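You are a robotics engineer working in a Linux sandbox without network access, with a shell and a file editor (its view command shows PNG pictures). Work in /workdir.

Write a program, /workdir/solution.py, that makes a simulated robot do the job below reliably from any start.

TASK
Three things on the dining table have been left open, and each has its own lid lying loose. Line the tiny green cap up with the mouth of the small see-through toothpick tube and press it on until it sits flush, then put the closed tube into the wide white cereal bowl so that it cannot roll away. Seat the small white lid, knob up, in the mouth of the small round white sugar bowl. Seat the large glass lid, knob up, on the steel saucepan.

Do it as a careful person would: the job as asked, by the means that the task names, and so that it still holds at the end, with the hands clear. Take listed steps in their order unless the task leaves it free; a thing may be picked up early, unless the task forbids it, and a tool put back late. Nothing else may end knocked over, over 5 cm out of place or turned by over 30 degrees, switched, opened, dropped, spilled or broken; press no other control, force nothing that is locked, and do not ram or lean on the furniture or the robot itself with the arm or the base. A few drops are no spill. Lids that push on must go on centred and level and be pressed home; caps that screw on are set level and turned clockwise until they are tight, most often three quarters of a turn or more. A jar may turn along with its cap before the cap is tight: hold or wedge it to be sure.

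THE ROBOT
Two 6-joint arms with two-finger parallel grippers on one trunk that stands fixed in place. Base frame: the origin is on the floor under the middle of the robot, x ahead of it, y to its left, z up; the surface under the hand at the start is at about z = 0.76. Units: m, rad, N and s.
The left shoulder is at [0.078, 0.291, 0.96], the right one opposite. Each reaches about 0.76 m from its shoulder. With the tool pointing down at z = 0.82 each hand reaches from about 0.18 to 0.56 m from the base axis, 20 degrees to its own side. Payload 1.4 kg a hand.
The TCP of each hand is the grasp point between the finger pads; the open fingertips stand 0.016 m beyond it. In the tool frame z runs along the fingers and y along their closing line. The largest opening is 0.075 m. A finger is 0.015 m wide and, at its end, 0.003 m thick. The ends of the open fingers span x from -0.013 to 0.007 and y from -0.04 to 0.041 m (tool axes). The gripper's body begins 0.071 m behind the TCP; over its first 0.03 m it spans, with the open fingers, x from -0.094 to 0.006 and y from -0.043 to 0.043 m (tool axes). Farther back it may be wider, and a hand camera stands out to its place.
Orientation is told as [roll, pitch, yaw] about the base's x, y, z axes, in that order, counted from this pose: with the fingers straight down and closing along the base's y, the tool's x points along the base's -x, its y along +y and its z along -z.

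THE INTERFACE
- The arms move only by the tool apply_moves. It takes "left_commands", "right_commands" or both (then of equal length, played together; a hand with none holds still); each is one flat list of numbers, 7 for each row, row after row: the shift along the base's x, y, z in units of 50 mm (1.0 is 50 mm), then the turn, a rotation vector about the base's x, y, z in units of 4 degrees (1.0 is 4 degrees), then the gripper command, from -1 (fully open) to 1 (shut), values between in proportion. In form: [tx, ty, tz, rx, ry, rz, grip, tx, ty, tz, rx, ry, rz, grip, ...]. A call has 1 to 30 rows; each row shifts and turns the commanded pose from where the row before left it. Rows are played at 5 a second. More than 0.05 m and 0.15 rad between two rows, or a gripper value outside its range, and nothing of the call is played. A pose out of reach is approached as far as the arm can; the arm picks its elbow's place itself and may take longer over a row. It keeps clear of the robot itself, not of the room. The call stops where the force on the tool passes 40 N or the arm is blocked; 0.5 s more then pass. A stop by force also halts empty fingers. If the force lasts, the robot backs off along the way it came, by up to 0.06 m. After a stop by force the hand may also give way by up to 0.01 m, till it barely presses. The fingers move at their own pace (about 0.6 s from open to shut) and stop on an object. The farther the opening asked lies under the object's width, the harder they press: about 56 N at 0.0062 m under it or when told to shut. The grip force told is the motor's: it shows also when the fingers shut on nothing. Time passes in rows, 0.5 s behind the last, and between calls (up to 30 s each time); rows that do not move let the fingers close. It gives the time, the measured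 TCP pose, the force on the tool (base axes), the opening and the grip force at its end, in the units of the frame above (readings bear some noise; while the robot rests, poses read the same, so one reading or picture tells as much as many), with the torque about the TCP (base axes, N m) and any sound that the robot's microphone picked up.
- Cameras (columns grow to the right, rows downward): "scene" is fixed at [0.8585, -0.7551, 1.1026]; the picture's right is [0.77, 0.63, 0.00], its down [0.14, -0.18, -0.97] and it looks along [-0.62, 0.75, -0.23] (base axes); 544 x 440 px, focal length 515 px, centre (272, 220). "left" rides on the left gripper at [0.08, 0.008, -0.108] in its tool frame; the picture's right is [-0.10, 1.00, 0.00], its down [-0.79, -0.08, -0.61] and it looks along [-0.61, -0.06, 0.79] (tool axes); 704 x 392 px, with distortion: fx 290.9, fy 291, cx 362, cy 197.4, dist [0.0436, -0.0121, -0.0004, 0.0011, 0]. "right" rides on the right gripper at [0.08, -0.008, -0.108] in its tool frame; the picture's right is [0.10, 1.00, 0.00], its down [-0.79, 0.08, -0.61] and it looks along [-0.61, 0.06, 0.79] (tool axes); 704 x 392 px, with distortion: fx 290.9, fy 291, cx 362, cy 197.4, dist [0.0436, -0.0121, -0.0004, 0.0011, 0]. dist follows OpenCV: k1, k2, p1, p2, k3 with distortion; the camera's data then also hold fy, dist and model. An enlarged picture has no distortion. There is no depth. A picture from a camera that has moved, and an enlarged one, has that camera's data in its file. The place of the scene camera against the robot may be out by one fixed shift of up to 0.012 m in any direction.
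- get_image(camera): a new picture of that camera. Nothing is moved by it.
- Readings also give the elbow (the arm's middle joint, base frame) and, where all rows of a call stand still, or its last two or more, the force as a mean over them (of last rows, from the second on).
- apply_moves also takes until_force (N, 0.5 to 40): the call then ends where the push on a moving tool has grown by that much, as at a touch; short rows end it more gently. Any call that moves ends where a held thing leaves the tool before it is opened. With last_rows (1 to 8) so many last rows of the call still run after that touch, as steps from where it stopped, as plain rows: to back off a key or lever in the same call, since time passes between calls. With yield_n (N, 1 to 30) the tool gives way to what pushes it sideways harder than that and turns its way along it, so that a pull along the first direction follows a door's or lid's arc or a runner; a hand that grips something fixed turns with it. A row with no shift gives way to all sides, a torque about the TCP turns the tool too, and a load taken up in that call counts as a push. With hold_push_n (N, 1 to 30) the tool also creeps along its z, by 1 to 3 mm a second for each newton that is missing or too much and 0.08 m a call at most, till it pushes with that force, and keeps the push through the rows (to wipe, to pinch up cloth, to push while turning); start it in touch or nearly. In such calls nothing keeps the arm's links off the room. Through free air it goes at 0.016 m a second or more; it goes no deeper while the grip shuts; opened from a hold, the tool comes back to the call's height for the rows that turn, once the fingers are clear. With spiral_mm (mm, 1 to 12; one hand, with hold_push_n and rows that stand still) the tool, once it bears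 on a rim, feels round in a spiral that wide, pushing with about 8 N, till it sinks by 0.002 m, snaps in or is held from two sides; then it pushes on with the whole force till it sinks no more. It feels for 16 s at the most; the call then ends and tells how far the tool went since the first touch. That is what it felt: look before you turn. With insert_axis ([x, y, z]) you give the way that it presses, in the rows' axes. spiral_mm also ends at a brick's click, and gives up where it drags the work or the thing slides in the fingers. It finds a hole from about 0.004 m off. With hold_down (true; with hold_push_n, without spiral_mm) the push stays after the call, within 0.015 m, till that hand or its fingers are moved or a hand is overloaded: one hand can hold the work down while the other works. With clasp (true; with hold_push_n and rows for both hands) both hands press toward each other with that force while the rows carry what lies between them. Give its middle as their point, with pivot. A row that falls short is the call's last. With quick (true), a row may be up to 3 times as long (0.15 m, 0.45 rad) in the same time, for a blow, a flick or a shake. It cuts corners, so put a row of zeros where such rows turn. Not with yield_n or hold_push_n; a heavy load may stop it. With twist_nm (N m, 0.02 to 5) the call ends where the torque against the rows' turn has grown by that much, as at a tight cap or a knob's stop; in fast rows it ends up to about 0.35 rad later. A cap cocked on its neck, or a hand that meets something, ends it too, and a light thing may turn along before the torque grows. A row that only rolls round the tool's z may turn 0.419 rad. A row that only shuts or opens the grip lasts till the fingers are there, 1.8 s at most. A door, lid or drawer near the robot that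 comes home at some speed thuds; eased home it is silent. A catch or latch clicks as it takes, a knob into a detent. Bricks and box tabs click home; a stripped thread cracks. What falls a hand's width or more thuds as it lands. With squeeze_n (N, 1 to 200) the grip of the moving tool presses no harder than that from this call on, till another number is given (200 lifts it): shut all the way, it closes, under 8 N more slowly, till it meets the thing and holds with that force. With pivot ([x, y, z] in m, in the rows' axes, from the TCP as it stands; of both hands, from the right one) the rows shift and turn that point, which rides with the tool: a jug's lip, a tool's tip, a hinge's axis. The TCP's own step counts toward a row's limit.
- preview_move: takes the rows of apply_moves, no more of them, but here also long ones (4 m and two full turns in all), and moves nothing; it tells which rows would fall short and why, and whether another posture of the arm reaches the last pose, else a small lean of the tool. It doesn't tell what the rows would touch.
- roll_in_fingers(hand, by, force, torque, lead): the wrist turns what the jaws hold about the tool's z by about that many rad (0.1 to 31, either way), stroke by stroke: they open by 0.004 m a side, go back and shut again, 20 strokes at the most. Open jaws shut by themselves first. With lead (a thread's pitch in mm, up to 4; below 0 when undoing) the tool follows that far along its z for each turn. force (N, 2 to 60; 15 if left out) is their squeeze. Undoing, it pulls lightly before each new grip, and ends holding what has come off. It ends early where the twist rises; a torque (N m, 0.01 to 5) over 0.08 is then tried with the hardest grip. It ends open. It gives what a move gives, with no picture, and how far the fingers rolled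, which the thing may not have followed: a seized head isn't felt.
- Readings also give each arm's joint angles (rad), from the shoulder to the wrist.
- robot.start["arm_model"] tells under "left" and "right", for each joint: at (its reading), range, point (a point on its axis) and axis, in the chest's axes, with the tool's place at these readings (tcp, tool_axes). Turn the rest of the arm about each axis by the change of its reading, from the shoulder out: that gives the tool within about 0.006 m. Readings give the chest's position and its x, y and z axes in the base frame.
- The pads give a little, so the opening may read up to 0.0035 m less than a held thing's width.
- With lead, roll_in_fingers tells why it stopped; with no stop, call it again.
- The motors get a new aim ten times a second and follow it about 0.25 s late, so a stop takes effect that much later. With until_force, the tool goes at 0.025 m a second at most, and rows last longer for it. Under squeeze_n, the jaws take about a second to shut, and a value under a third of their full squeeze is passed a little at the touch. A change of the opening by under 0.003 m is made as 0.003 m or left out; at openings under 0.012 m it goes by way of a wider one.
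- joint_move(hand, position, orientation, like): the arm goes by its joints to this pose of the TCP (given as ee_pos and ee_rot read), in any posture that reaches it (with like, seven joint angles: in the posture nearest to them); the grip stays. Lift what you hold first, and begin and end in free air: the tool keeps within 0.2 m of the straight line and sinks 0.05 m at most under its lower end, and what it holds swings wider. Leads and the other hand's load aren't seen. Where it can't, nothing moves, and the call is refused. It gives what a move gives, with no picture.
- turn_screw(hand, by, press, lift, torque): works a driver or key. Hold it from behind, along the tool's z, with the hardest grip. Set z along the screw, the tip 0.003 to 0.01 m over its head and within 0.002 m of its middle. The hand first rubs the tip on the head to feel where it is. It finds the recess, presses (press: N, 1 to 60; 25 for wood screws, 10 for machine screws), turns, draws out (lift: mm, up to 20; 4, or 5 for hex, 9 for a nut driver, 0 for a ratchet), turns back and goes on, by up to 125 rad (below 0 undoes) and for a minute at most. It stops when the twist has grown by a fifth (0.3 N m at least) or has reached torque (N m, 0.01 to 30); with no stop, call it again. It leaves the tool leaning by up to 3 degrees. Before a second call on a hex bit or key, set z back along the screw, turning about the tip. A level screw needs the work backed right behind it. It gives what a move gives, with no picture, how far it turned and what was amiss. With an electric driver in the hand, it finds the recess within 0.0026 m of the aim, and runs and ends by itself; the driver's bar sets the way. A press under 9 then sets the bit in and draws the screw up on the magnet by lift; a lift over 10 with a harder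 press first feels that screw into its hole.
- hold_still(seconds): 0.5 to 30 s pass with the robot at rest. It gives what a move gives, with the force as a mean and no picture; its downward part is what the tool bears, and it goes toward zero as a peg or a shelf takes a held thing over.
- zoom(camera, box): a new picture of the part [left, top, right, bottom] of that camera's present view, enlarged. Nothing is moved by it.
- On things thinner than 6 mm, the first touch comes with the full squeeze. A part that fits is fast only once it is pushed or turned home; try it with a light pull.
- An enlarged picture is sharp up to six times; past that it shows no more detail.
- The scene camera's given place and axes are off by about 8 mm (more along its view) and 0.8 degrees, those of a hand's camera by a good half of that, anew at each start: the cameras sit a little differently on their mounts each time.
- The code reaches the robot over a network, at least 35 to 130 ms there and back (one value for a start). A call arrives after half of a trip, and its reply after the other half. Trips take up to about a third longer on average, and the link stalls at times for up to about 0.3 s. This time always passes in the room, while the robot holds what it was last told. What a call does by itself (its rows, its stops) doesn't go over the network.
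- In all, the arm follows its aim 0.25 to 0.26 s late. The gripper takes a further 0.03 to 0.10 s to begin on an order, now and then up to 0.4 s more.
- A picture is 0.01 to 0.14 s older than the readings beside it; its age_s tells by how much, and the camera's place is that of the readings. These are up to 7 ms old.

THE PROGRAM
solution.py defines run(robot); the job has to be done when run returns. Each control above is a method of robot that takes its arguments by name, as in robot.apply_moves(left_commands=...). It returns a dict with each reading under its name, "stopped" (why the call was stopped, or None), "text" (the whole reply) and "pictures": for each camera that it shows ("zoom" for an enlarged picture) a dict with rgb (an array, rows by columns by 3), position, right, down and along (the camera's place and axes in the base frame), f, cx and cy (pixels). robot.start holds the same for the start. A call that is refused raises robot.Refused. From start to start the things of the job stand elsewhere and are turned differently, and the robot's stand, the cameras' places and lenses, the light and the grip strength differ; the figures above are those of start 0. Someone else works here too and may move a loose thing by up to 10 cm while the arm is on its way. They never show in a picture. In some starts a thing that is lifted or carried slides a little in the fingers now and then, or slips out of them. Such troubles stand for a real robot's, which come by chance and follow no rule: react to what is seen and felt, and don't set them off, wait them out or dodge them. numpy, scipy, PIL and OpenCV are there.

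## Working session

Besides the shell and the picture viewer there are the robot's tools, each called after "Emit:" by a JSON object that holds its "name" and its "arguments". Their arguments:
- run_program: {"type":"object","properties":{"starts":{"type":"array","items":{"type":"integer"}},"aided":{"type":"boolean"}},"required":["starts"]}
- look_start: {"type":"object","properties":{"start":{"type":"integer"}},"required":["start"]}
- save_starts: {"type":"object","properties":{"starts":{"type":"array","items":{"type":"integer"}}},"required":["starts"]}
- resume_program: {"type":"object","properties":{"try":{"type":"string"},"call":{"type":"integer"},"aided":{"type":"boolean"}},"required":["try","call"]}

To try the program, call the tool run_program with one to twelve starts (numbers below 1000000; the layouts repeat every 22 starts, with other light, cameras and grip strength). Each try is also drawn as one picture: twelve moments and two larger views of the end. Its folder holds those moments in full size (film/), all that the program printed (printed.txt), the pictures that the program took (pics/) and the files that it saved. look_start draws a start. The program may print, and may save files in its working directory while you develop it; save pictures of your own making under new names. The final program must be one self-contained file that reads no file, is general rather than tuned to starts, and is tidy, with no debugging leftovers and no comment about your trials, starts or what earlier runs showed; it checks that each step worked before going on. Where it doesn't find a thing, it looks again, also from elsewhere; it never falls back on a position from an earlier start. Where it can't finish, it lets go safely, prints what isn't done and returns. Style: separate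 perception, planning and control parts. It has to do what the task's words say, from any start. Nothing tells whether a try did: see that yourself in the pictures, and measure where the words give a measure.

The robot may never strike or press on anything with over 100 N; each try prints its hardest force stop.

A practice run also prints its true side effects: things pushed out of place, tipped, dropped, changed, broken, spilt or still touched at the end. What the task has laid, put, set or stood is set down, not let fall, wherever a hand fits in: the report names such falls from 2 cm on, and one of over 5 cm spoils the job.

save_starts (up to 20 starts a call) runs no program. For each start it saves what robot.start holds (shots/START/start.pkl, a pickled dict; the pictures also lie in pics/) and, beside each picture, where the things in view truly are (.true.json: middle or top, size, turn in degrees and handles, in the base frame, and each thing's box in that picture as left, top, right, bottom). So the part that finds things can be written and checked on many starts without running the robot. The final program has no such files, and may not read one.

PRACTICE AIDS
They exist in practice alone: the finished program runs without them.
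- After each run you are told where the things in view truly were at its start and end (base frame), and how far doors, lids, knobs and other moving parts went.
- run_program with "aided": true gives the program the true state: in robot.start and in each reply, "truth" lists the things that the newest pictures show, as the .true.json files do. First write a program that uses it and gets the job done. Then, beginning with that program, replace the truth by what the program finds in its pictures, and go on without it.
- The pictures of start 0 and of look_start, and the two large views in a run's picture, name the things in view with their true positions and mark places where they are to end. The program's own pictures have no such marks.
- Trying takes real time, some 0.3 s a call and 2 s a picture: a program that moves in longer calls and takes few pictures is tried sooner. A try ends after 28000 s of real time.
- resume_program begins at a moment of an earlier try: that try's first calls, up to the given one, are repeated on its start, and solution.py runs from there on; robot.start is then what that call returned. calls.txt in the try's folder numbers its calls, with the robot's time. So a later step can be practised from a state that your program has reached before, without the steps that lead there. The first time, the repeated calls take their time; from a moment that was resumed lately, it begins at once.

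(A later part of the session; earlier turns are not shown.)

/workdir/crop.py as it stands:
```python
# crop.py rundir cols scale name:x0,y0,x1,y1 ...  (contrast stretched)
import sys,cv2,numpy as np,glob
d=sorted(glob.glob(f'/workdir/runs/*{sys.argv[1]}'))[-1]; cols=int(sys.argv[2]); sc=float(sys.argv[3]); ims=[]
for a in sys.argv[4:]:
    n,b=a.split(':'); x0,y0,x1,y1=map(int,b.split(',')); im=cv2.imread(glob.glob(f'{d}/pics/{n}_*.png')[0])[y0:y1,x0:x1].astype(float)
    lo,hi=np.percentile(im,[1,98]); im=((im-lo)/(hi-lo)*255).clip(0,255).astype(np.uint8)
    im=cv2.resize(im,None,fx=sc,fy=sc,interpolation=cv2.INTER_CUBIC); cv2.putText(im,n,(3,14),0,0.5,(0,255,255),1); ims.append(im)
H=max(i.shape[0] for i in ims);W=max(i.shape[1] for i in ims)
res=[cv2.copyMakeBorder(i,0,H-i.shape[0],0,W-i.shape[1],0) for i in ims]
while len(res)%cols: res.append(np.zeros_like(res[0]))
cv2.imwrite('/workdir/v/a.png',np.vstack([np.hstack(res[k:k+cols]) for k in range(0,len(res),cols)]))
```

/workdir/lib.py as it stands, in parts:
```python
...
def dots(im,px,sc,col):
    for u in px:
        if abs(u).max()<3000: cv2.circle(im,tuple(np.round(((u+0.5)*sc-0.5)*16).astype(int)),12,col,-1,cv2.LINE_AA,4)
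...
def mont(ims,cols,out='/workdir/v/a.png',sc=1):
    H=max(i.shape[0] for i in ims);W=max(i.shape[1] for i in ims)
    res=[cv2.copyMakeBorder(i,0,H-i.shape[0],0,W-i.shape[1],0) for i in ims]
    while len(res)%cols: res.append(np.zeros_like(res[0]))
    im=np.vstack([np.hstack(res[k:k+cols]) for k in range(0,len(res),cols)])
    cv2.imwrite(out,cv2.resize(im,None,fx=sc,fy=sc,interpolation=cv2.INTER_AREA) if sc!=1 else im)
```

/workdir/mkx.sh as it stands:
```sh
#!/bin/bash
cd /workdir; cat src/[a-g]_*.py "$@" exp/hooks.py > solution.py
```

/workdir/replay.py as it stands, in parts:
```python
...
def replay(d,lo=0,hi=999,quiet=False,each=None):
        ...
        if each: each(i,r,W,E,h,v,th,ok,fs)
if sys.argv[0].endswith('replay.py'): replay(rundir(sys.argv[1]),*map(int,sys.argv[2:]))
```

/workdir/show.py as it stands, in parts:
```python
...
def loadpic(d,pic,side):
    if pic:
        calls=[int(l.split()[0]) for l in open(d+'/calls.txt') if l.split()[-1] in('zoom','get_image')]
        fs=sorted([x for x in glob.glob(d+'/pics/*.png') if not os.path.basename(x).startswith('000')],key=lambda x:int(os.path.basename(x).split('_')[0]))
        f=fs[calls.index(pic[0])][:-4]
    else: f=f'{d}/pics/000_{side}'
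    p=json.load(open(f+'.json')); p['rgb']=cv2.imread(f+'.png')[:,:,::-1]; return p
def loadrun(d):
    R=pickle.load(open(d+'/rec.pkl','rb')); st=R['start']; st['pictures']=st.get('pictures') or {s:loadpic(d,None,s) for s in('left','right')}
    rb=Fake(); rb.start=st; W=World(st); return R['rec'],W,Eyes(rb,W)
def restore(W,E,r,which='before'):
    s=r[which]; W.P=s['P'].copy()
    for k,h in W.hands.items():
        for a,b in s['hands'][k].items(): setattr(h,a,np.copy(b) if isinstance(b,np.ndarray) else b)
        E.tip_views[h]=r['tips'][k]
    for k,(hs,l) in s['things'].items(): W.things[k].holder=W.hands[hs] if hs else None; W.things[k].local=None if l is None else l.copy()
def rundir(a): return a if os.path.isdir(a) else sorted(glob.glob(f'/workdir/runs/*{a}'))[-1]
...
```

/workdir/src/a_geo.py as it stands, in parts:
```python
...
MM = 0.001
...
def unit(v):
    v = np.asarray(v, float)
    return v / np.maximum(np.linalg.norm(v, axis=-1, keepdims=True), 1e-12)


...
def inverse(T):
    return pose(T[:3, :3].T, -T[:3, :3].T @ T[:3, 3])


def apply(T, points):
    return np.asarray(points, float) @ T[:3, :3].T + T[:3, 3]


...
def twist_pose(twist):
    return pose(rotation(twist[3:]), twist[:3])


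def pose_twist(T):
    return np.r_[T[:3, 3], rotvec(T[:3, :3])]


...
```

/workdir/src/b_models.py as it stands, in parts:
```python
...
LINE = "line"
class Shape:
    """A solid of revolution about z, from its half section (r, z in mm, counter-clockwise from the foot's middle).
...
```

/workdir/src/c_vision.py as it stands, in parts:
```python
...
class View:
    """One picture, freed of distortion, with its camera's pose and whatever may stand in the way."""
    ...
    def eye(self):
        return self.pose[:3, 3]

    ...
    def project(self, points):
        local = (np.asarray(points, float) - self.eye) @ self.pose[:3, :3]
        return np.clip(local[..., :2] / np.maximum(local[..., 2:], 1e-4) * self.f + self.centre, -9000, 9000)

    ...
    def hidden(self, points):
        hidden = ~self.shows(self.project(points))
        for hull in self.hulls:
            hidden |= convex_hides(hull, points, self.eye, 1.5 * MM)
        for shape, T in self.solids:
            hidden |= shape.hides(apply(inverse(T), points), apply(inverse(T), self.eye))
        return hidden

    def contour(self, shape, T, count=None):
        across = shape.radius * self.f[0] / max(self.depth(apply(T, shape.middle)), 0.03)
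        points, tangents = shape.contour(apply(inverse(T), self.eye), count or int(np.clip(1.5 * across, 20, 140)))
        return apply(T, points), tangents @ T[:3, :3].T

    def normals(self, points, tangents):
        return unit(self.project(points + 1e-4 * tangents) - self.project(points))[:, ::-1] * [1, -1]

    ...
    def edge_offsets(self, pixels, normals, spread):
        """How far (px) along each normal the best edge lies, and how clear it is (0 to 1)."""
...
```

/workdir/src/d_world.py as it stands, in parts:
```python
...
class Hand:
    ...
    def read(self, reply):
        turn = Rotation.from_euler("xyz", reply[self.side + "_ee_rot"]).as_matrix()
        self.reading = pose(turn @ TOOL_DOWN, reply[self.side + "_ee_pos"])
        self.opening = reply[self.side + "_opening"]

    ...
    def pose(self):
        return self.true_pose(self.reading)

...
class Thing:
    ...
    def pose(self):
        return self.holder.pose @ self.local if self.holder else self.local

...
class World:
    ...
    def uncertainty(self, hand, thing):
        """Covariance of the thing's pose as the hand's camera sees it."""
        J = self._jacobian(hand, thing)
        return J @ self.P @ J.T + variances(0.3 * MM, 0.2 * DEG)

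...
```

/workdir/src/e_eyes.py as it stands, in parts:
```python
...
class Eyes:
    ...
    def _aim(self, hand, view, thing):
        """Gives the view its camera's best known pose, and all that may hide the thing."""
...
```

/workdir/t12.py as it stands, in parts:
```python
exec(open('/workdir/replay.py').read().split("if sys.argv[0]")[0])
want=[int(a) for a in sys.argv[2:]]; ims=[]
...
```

View /workdir/runs/007_start2/film.png

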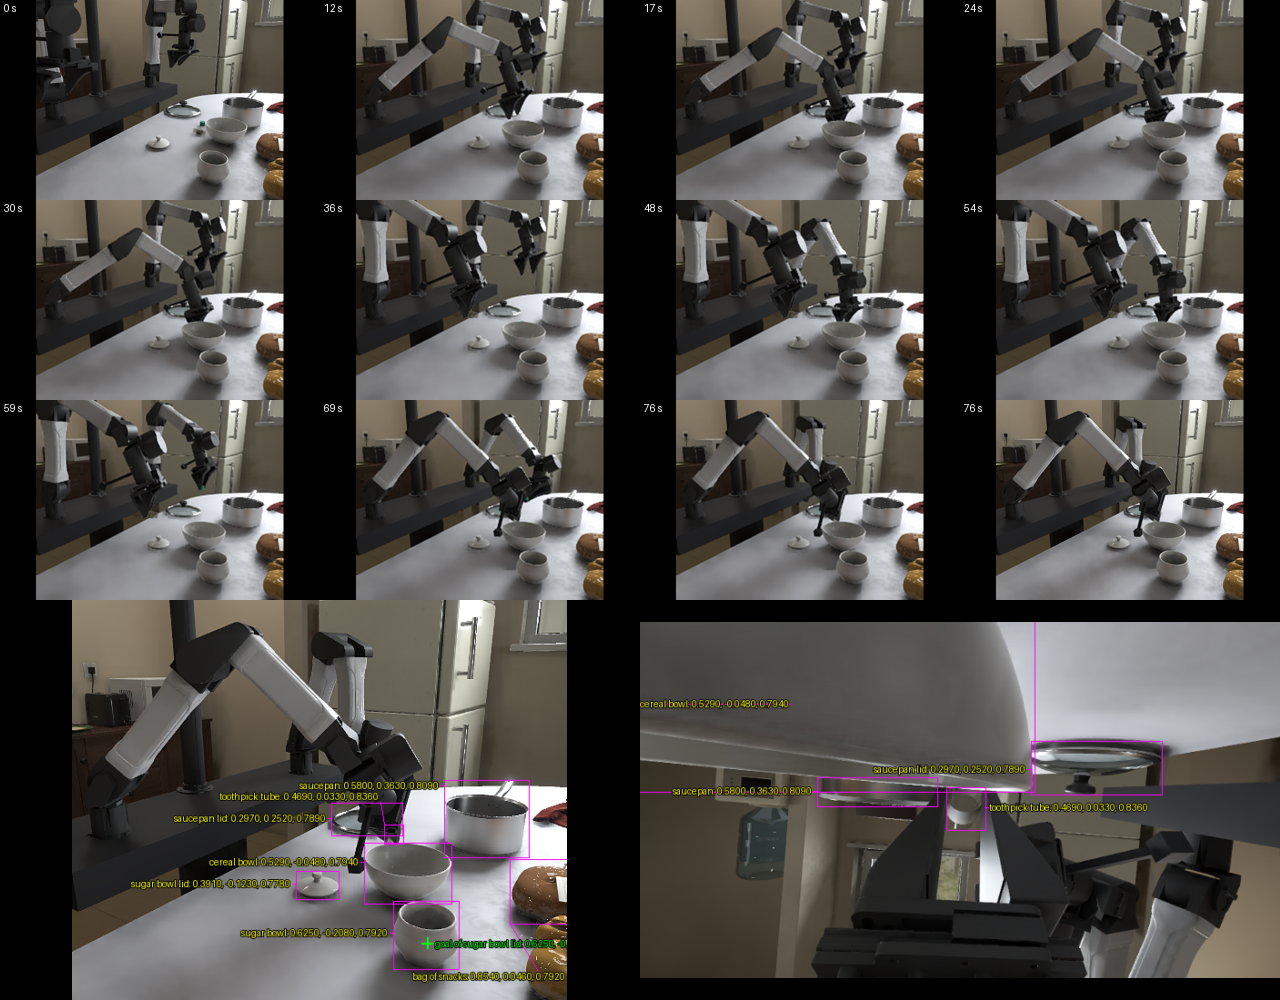

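```bash
cd /workdir; python3 crop.py 007_start2 2 1.0 065:0,0,704,390 061:0,0,704,390 058:0,0,704,390 059:0,0,704,390; cp v/a.png v/b.png; python3 crop.py 007_start17 2 1 060:0,0,704,390 057:0,0,704,390; python3 cat.py v/a.png 1 1 v/b.png v/a.png
```

```text
(no output)
```

View /workdir/v/a.png

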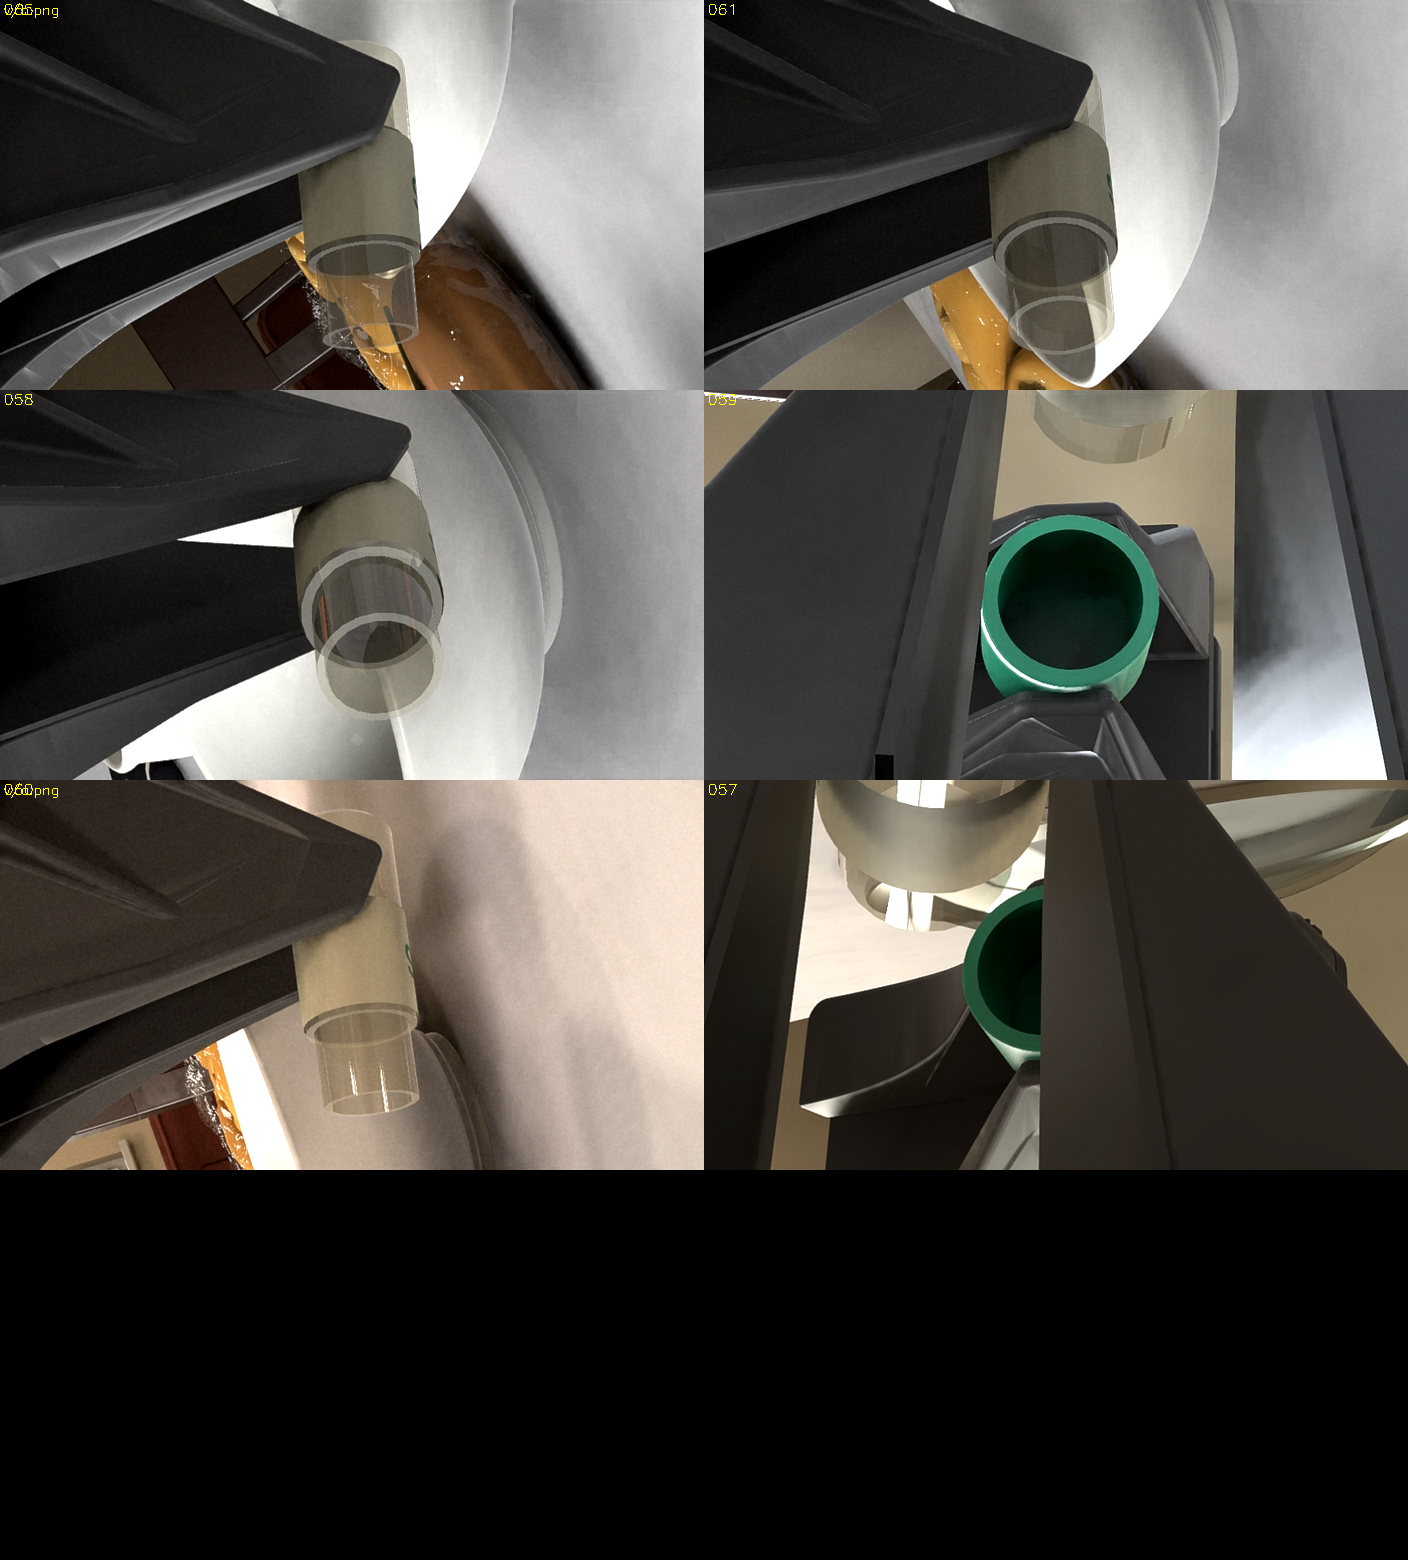

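```bash
cd /workdir && cat > ba.py <<'EOF'
# profile refinement over recorded views
exec(open('/workdir/replay.py').read().split("if sys.argv[0]")[0])
def place_of(sh,P):
    rz=np.c_[np.hypot(P[:,0],P[:,1]),P[:,2]]
    t=np.clip(((rz[:,None]-sh.rz[:-1])*sh.step).sum(2)/((sh.step**2).sum(1)+1e-15),0,1)
    d=np.linalg.norm(sh.rz[:-1]+t[...,None]*sh.step-rz[:,None],axis=2); i=d.argmin(1); return i,t[np.arange(len(P)),i]
def bundle(make,th0,sig,views,spreads=(4,3,2.5,2,1.5,1.5,1.3,1.3)):
    """views: list of [view,T,prior,cov]"""
    th=np.array(th0,float); n=len(th)
    for sp in spreads:
        sh=Shape(make(th)); D=np.stack([(np.array([c[:2] for c in make(th+e*1e-3)],float)*MM-sh.rz)/1e-3 for e in np.eye(n)],-1)
        H=np.diag(1/np.array(sig,float)**2); g=H@(np.array(th0)-th); back=[]; qs=[]
        for it in views:
            v,T,prior,cov=it
            P,t=v.contour(sh,T); k=~v.hidden(P); P,t=P[k],t[k]; nr=v.normals(P,t); px=v.project(P); off,cl=v.edge_offsets(px,nr,sp)
            gain=np.stack([((v.project(P+1e-5*e)-px)*nr).sum(1) for e in T[:3,:3].T],1)/1e-5; Q=apply(inverse(T),P)
            J=np.hstack([gain,np.cross(Q,gain)]); i,f=place_of(sh,Q); d=D[i]*(1-f)[:,None,None]+D[i+1]*f[:,None,None]
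            B=(gain[:,:2]*unit(Q[:,:2])).sum(1)[:,None]*d[:,0]+gain[:,2:]*d[:,1]
            w=cl/(1+(off/(0.8*sp))**2)**2*min(1,40/len(P))/(0.5*sp)**2; S=np.linalg.inv(cov)
            A=np.linalg.inv((J.T*w)@J+S); C=(J.T*w)@B; b=(J.T*w)@off+S@pose_twist(inverse(T)@prior)
            H+=(B.T*w)@B-C.T@A@C; g+=(B.T*w)@off-C.T@A@b; back.append((A,b,C)); qs.append(np.mean(cl*np.exp(-0.5*(off/1.4)**2)))
        dt=np.linalg.solve(H,g); th+=dt
        for it,(A,b,C) in zip(views,back): it[1]=it[1]@twist_pose(A@(b-C@dt))
    print(np.round(th,2),'+-',np.round(np.sqrt(np.diag(np.linalg.inv(H))),2)); print(np.round(qs,2))
    return th,Shape(make(th))
def gather(name,runs,minf=500,loose=4,cond=None):
    out=[]
    for d in runs:
        d=rundir(d); rec,W,E=loadrun(d)
        for i,r in enumerate(rec):
            if r['thing']!=name or not r['fit'] or not r['ok']: continue
            p=loadpic(d,r['pic'],r['side'])
            if p['f']<minf or (cond and not cond(d,i,r)): continue
            v=View(p); h=W.hands[r['side']]; th=W.things[name]; restore(W,E,r,'after'); E._aim(h,v,th)
            T=v.pose@r['fit'][0]; out.append([v,T,T,W.uncertainty(h,th)*loose**2]); v.tag=f'{os.path.basename(d)}#{i}'
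    return out
def sheet(views,sh,cols=4,size=340,out='/workdir/v/a.png',count=70):
    ims=[]
    for v,T,_,_ in views:
        P,_=v.contour(sh,T,count); P=P[~v.hidden(P)]; px=v.project(P); lo,hi=px.min(0),px.max(0); r=max(hi-lo)/2+12; c=(lo+hi)/2; sc=size/(2*r)
        im=cv2.warpAffine(bgr(v),np.array([[sc,0,-(c[0]-r)*sc],[0,sc,-(c[1]-r)*sc]]),(size,size),flags=cv2.INTER_CUBIC).astype(float)
        a,b=np.percentile(im,[1,98]); im=((im-a)/(b-a)*255).clip(0,255).astype(np.uint8)
        dots(im,(px-(c-r))*sc,1,(0,0,255)); cv2.putText(im,v.tag,(3,14),0,0.45,(0,255,255),1); ims.append(im)
    mont(ims,cols,out)
EOF
cat > t13.py <<'EOF'
exec(open('/workdir/ba.py').read())
def make(t):
    R,Rl,z0,z1,zs,Rn,H=t
    return [(0,0),(R,0,LINE),(R,z0-.05),(Rl,z0,LINE),(Rl,z1,LINE),(R,z1+.05),(R,zs),(Rn,zs,LINE),(Rn,H,LINE),(0,H)]
t0=[10.25,10.4,16,35,36,8.7,50]
V=gather('tube',['007_start17','007_start2']); sh=Shape(make(t0))
for it in V:
    v,T,_,cov=it; fs=[_fc(v,sh,T@twist_pose([0,0,dz,0,0,0]),T,cov,4) for dz in (-0.004,-0.002,0,0.002)]
    it[1]=it[2]=max(fs,key=lambda f:f.quality).pose
th,sh=bundle(make,t0,[1,1,2,2,2,1,0.01],V); sheet(V,sh)
EOF
python3 t13.py
```

```text
[10.55 10.93 15.26 34.68 35.74  9.09 50.  ] +- [0.04 0.03 0.05 0.05 0.06 0.03 0.01]
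[0.74 0.77 0.83 0.85 0.81 0.72 0.77 0.8  0.8  0.78 0.82 0.8  0.76]
```

View /workdir/v/a.png

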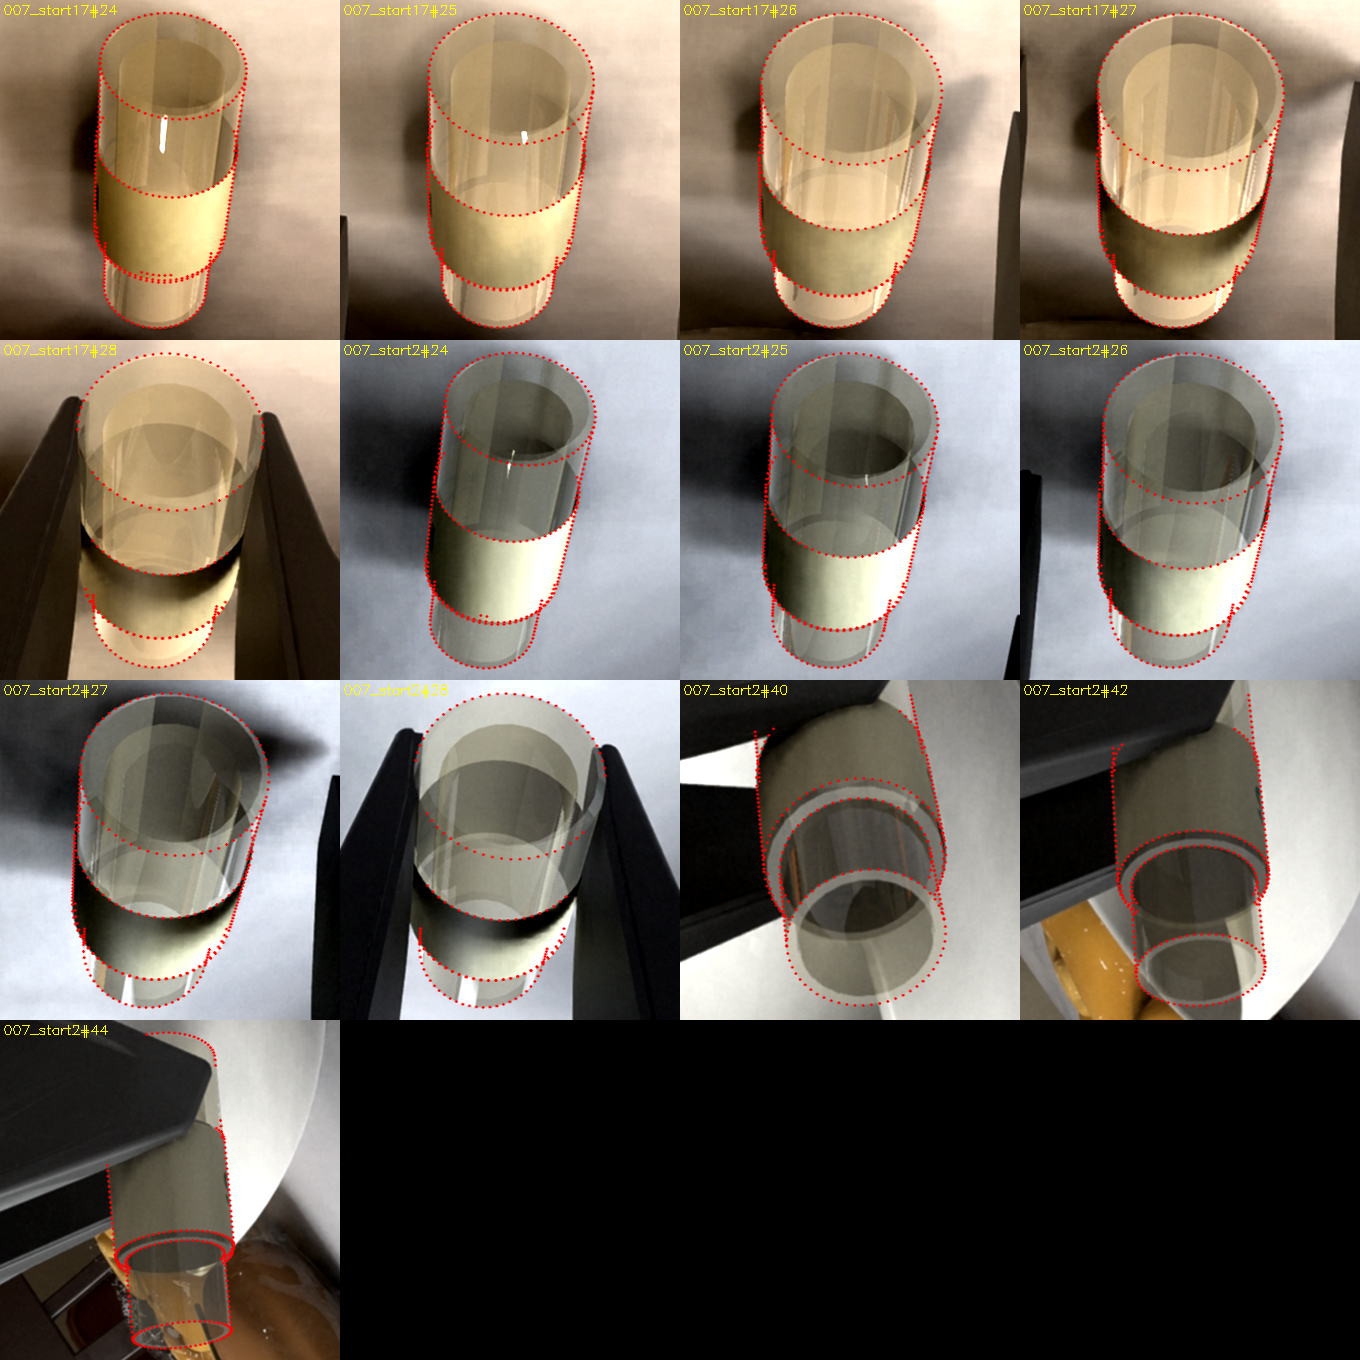

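```bash
cd /workdir; ls; ls src exp runs; wc -l src/*.py exp/*.py
```

```text
ba.py
camerr.pkl
cat.py
crop.py
dev.py
exp
lib.py
mk.sh
mkx.sh
mont.py
pics
replay.py
runs
shots
show.py
solution.py
src
start0
t1.py
t10.py
t11.py
t12.py
t13.py
t2.py
t3.py
t4.py
t5.py
t6.py
t7.py
t8.py
t9.py
tab.py
v
exp:
base0.py
e1.py
e2.py
e3.py
e4.py
hooks.py
x.py

runs:
003_start0
004_start1
004_start2
004_start6
004_start9
005_start2
006_start17
007_start17
007_start2

src:
a_geo.py
b_models.py
c_vision.py
d_world.py
e_eyes.py
f_plan.py
g_control.py
geo.py
vis0.py
  111 src/a_geo.py
  204 src/b_models.py
  217 src/c_vision.py
  209 src/d_world.py
  117 src/e_eyes.py
  106 src/f_plan.py
   52 src/g_control.py
   86 src/geo.py
  136 src/vis0.py
   34 exp/base0.py
   16 exp/e1.py
   28 exp/e2.py
   67 exp/e3.py
   20 exp/e4.py
   79 exp/hooks.py
   40 exp/x.py
 1522 total
```

```bash
cd /workdir; cat src/a_geo.py src/b_models.py
```

```text
"""Cap the toothpick tube and lay it in the cereal bowl, then lid the sugar bowl and the saucepan.

Parts: geometry, models, perception, planning, control, and the job itself.
"""
import itertools
from collections import namedtuple

import cv2
import numpy as np
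from scipy.spatial import ConvexHull
from scipy.spatial.transform import Rotation

# ---------------------------------------------------------------------------------------------------------------------
# Geometry
# ---------------------------------------------------------------------------------------------------------------------

MM = 0.001
DEG = np.pi / 180
UP = np.array([0.0, 0.0, 1.0])
TOOL_DOWN = np.diag([-1.0, 1.0, -1.0])


def unit(v):
    v = np.asarray(v, float)
    return v / np.maximum(np.linalg.norm(v, axis=-1, keepdims=True), 1e-12)


def angle_between(a, b):
    return np.arccos(np.clip(unit(a) @ unit(b), -1, 1))


def heading_of(v):
    return np.arctan2(v[1], v[0])


def level_direction(heading):
    return np.array([np.cos(heading), np.sin(heading), 0.0])


def rotation(vector):
    return cv2.Rodrigues(np.array(vector, float))[0]


def rotvec(matrix):
    return Rotation.from_matrix(matrix).as_rotvec()


def turn_onto(a, b):
    """The shortest rotation that takes direction a to direction b."""
    return rotation(unit(np.cross(a, b)) * angle_between(a, b))


def pose(R, p):
    T = np.eye(4)
    T[:3, :3], T[:3, 3] = R, p
    return T


def inverse(T):
    return pose(T[:3, :3].T, -T[:3, :3].T @ T[:3, 3])


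def apply(T, points):
    return np.asarray(points, float) @ T[:3, :3].T + T[:3, 3]


def shifted(T, shift):
    return pose(T[:3, :3], T[:3, 3] + shift)


def turned(T, R, about):
    return pose(R, about - R @ about) @ T


def twist_pose(twist):
    return pose(rotation(twist[3:]), twist[:3])


def pose_twist(T):
    return np.r_[T[:3, 3], rotvec(T[:3, :3])]


def difference(goal, T):
    """Shift and rotation vector, in base axes, that lead from T to goal."""
    return np.r_[goal[:3, 3] - T[:3, 3], rotvec(goal[:3, :3] @ T[:3, :3].T)]


def advanced(T, step):
    return pose(rotation(step[3:]) @ T[:3, :3], T[:3, 3] + step[:3])


def adjoint(T):
    """Maps a twist in the frame T to the same twist in the outer frame."""
    A = np.zeros((6, 6))
    A[:3, :3] = A[3:, 3:] = T[:3, :3]
    A[:3, 3:] = np.cross(T[:3, 3], T[:3, :3].T).T
    return A


def along_axis(position, axis=UP):
    """A pose at `position` whose z runs along `axis`."""
    z = unit(axis)
    x = unit(np.cross([0, 1, 0] if abs(z[1]) < 0.9 else [1, 0, 0], z))
    return pose(np.column_stack([x, np.cross(z, x), z]), position)


def tool_axes(heading, tilt, spin=0.0):
    """A tool that leans by `tilt` from straight down toward `heading`, turned by `spin` about its fingers."""
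    return rotation([0, 0, heading]) @ rotation([0, -tilt, 0]) @ rotation([0, 0, spin]) @ TOOL_DOWN


# ---------------------------------------------------------------------------------------------------------------------
# Models of the things and of the robot
# ---------------------------------------------------------------------------------------------------------------------

TABLE = 0.76
LINE = "line"


class Shape:
    """A solid of revolution about z, from its half section (r, z in mm, counter-clockwise from the foot's middle).
    Corners marked LINE show from every side; the others show only in the outline."""

    GRID = 0.5 * MM

    def __init__(self, section):
        self.rz = np.array([corner[:2] for corner in section], float) * MM
        self.lines = np.array([len(corner) > 2 for corner in section])
        self.radius, self.height = self.rz.max(axis=0)
        self.size = np.hypot(self.radius, self.height / 2)
        self.middle = np.array([0, 0, self.height / 2])
        self.step = np.diff(self.rz, axis=0)
        self.normal = unit(self.step[:, ::-1] * [1, -1])
        self.border = 0.04
        cells = np.ceil(np.array([self.height + 2 * self.border, self.radius + self.border]) / self.GRID).astype(int)
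        free = np.ones(cells, np.uint8)
        cv2.fillPoly(free, [np.round((self.rz + [0, self.border]) / self.GRID * 16).astype(np.int32)], 0, shift=4)
        self.gaps = cv2.distanceTransform(free, cv2.DIST_L2, 5) * self.GRID

    def gap(self, points):
        """Distance of points (in the shape's frame) from the solid: 0 inside, and at most about `border`."""
        column = np.hypot(points[..., 0], points[..., 1]) / self.GRID + 0.5
        row = (points[..., 2] + self.border) / self.GRID + 0.5
        rows, columns = self.gaps.shape
        return self.gaps[np.clip(row, 0, rows - 1).astype(int), np.minimum(column, columns - 1).astype(int)]

    def hides(self, points, eye, margin=0.0):
        """Which points have the solid between them and the eye (all in the shape's frame)."""
        rays = unit(eye - points)
        nearest = ((self.middle - points) * rays).sum(1)
        reach = np.clip(nearest[:, None] + np.linspace(-self.size, self.size, 90), MM, None)
        return (self.gap(points[:, None] + reach[..., None] * rays[:, None]) <= margin).any(axis=1)

    def resting_height(self, R):
        """How high the middle is when the shape lies on a flat top, turned by R."""
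        return np.max(self.rz[:, 0] * np.hypot(R[0, 2], R[1, 2]) + (self.middle[2] - self.rz[:, 1]) * R[2, 2])

    def surface(self, spacing=0.012):
        """Points spread over the solid's corners."""
        rings = [(r, z, np.linspace(0, 2 * np.pi, int(2 * np.pi * r / spacing) + 1, endpoint=False)) for r, z in self.rz]
        return np.vstack([np.column_stack([r * np.cos(a), r * np.sin(a), np.full(len(a), z)]) for r, z, a in rings])

    def contour(self, eye, count):
        """Points and tangents of the lines seen from `eye`, about `count` to the widest ring (in the shape's frame)."""
        spacing = 2 * np.pi * self.radius / count
        level = ((self.normal * self.rz[:-1]).sum(1) - self.normal[:, 1] * eye[2]) / (np.hypot(eye[0], eye[1]) + 1e-9)
        parts = []
        for i in range(1, len(self.rz) - 1):
            n = max(8, int(2 * np.pi * self.rz[i, 0] / spacing))
            theta = (np.arange(n) + 0.5) * 2 * np.pi / n
            before, after = (self.normal[k, 0] * np.cos(theta) > level[k] for k in (i - 1, i))
            convex = self.step[i - 1, 0] * self.step[i, 1] > self.step[i - 1, 1] * self.step[i, 0]
            theta = theta[before | after if self.lines[i] else (before != after) & convex]
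            parts.append(np.column_stack([np.full(len(theta), i), theta, np.zeros(len(theta))]))
        for i in np.nonzero(np.abs(level) < np.abs(self.normal[:, 0]))[0]:
            n = int(round(np.linalg.norm(self.step[i]) / spacing))
            for theta in np.arccos(level[i] / self.normal[i, 0]) * np.array([1, -1]):
                parts.append(np.column_stack([i + (np.arange(n) + 0.5) / max(n, 1), np.full(n, theta), np.ones(n)]))
        place, theta, flank = np.vstack(parts).T
        i, flank, theta = place.astype(int), flank[:, None] > 0, theta + heading_of(eye)
        out = np.column_stack([np.cos(theta), np.sin(theta), np.zeros(len(theta))])

        def spatial(rz):
            return rz[:, :1] * out + rz[:, 1:] * UP

        points = spatial(self.rz[i] + (place - i)[:, None] * self.step[i])
        tangents = np.where(flank, unit(spatial(self.step[i])), np.cross(UP, out))
        outward = spatial(np.where(flank, self.normal[i], unit(self.normal[i] + self.normal[i - 1])))
        seen = ~self.hides(points + 3 * self.GRID * outward, eye)
        return points[seen], tangents[seen]


SHAPES = {
    "glass lid": Shape([(0, 0), (79.3, 0), (79.5, 8.7), (89.7, 8.7), (90, 10.3), (89.5, 12, LINE), (81.8, 14.7, LINE),
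                        (61, 23.1), (35.4, 30), (11.9, 32.8, LINE), (9.3, 43.5), (16.7, 45.4), (20, 49.4), (20.5, 53.4),
                        (18.6, 57.3), (10, 58.1), (0, 58)]),
    "saucepan": Shape([(0, 0), (79, 0), (84.2, 3.7), (84.6, 12.4), (84.4, 84.3), (88.8, 88.1), (89, 89.5),
                       (88.7, 90.2, LINE), (83.4, 85.3, LINE), (82.5, 8.2), (76, 4), (0, 4)]),
    "cereal bowl": Shape([(0, 0), (33.5, 0), (33.8, 6.2), (45.2, 13.5), (57.5, 25), (67.5, 40.8), (73, 56.8),
                          (74.4, 66.2), (73.7, 68.1), (72.6, 68.2), (71.5, 67), (69.6, 57), (63.7, 42), (53.7, 27.2),
                          (41.8, 16.2), (25, 8), (0, 7.3)]),
    "sugar bowl": Shape([(0, 0), (28.7, 0), (29.9, 2.9), (31, 6.5), (37.8, 15), (43, 24.8), (44.5, 33.6), (42.4, 44.3),
                         (38.1, 56.5), (37.7, 59), (39, 61.5), (38.6, 63.8), (37.1, 65), (35.5, 64.6), (34.5, 62.4),
                         (34.8, 57.2), (40.9, 34.2), (27.9, 10.1), (0, 8.1)]),
    "sugar lid": Shape([(0, 0), (33, 0), (33.2, 7.1), (38.6, 7.1), (39, 8.7), (38.1, 10.1), (29.9, 14.1), (19.9, 17.9),
                        (7.9, 20.6), (5.2, 23.3), (5.3, 26.1), (8.9, 27.8), (9.8, 30.9), (8.6, 34.2), (5.4, 35.9),
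                        (0, 36.1)]),
    "cap": Shape([(0, 16), (9, 16), (9, 0, LINE), (11, 0, LINE), (11, 17.2), (10.5, 17.8, LINE), (0, 17.8)]),
    "tube": Shape([(0, 0), (10.3, 0, LINE), (10.4, 15.2), (10.65, 15.3, LINE), (10.65, 32, LINE), (10.4, 32.1),
                   (10.4, 34.7), (8.5, 34.7), (8.5, 50, LINE), (0, 50)]),
}


class Gripper:
    """The hand's parts as convex hulls in the tool frame."""

    # Levels of a finger: z, its near and far edge in x, and its thickness (mm).
    FINGER = [(16, 5.5, -2, 3), (0, 6, -11, 5), (-20, 6, -23, 11), (-38, 6, -39, 19), (-54, 6, -64, 24),
              (-71, 6, -94, 24)]
    BLOCKS = [((-94, 6), (-45, 45), (-101, -71)), ((-8, 6), (-38, 38), (-71, -62)), ((-78, -10), (-36, 36), (-205, -101)),
              ((-10, 98), (-24, 24), (-126, -94))]
    WIDEST = 0.075

    @staticmethod
    def tips(opening):
        """The fingers' ends as the hand's own camera sees them."""
        return np.array([[5.4 * MM, side * (opening / 2 + 1.8 * MM), 16 * MM] for side in (-1, 1)])

    @classmethod
    def fingers(cls, opening):
        return [np.array([[x * MM, side * (opening / 2 + y * MM), z * MM]
                          for z, near, far, thickness in levels for x in (near, far) for y in (0, thickness)])
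                for side in (1, -1) for levels in zip(cls.FINGER, cls.FINGER[1:])]

    @classmethod
    def hulls(cls, opening):
        return cls.fingers(opening) + [np.array(list(itertools.product(*block))) * MM for block in cls.BLOCKS]

    @classmethod
    def surface(cls, opening):
        """Points along the edges of all parts."""
        points = np.vstack([a + np.linspace(0, 1, 5)[:, None] * (b - a)
                            for hull in cls.hulls(opening) for a, b in itertools.combinations(hull, 2)])
        return points[np.unique(np.round(points / 0.005), axis=0, return_index=True)[1]]

    @classmethod
    def gap(cls, points, opening):
        """About how far points in the tool frame lie off the hand; negative inside it."""
        planes = [ConvexHull(hull).equations for hull in cls.hulls(opening)]
        return np.min([(points @ hull[:, :3].T + hull[:, 3]).max(axis=-1) for hull in planes], axis=0)


class Kinematics:
    """One arm's joints, with the link sizes read from the robot's own arm model."""

    MOVING = [0, 1, 3, 4, 5, 6]

    def __init__(self, model, chest):
        self.points = np.array(model["point"])[self.MOVING] + chest
        self.axes = unit(np.array(model["axis"])[self.MOVING])
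        self.home = np.array(model["at"])[self.MOVING]
        self.limits = np.array(model["range"])[self.MOVING]
        base, shoulder, elbow, pitch, swing, _ = self.points
        self.base, self.height = base[:2], shoulder[2]
        self.offset = np.linalg.norm(shoulder[:2] - self.base)
        self.signs = np.sign(self.axes[[0, 5], 2] * [1, -np.array(model["tool_axes"])[2, 2]])
        self.upper, self.fore = np.linalg.norm(elbow - shoulder), np.linalg.norm(pitch - elbow)
        self.crank = self.home[2] - angle_between(elbow - shoulder, pitch - elbow)
        wrist = swing + self.axes[4] * ((pitch - swing) @ self.axes[4])
        self.link = np.linalg.norm(wrist - pitch)
        self.home_tool = pose(np.array(model["tool_axes"]).T, model["tcp"] + chest)
        self.wrist = apply(inverse(self.home_tool), wrist)

    def chain(self, q):
        """The hand's motion from the model's posture to the joint angles q, and each joint's twist there."""
        motion, twists = np.eye(4), []
        for point, axis, angle in zip(self.points, self.axes, q - self.home):
            point, axis = apply(motion, point), motion[:3, :3] @ axis
            twists.append(np.r_[np.cross(point, axis), axis])
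            motion = turned(motion, rotation(axis * angle), point)
        return motion, np.array(twists).T

    def sweep(self, start, goal, count=12):
        """Tool poses from `start` to `goal` as the joints turn evenly."""
        first, last = (np.clip(self.joints(T)[0], *self.limits.T) for T in (start, goal))
        return [self.chain(q)[0] @ self.home_tool for q in np.linspace(first, last, count + 1)[1:-1]] + [goal]

    def joints(self, T):
        """Joint angles for tool poses (one or a stack), and how much farther the arm could stretch (m)."""
        x, y, z, position = (T[..., :3, k] for k in range(4))
        wrist = position + T[..., :3, :3] @ self.wrist
        radial = wrist[..., :2] - self.base
        out = unit(radial)
        pitch = np.arctan2((z[..., :2] * out).sum(-1), z[..., 2]) % (2 * np.pi)
        swing = np.arcsin(np.clip(z[..., 1] * out[..., 0] - z[..., 0] * out[..., 1], -1, 1))
        normal = np.concatenate([-np.cos(pitch)[..., None] * out, np.sin(pitch)[..., None]], axis=-1)
        roll = np.arctan2((y * normal).sum(-1), -(x * normal).sum(-1))
        r = np.linalg.norm(radial, axis=-1) - self.offset - self.link * np.sin(pitch)
        h = wrist[..., 2] - self.height - self.link * np.cos(pitch)
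        span = np.hypot(r, h)
        bend = np.arccos(np.clip((span ** 2 - self.upper ** 2 - self.fore ** 2) / (2 * self.upper * self.fore), -1, 1))
        shoulder = np.arctan2(r, h) - np.arctan2(self.fore * np.sin(bend), self.upper + self.fore * np.cos(bend))
        elbow = bend + self.crank
        q = [np.arctan2(out[..., 1], out[..., 0]) * self.signs[0], shoulder, elbow, pitch - shoulder - elbow,
             np.pi / 2 - swing * self.signs[0], -roll * self.signs[1]]
        return np.stack(q, axis=-1), self.upper + self.fore - span

    def margin(self, T, offsets):
        """How far (rad) the nearest joint is from its stop or the elbow from full stretch; negative out of reach."""
        q, spare = self.joints(T)
        q = q - offsets
        room = np.minimum(q - self.limits[:, 0], self.limits[:, 1] - q).min(axis=-1) - 0.08
        return np.minimum(room, q[..., 2] - self.crank - 0.2) + 10 * np.minimum(spare, 0)
```

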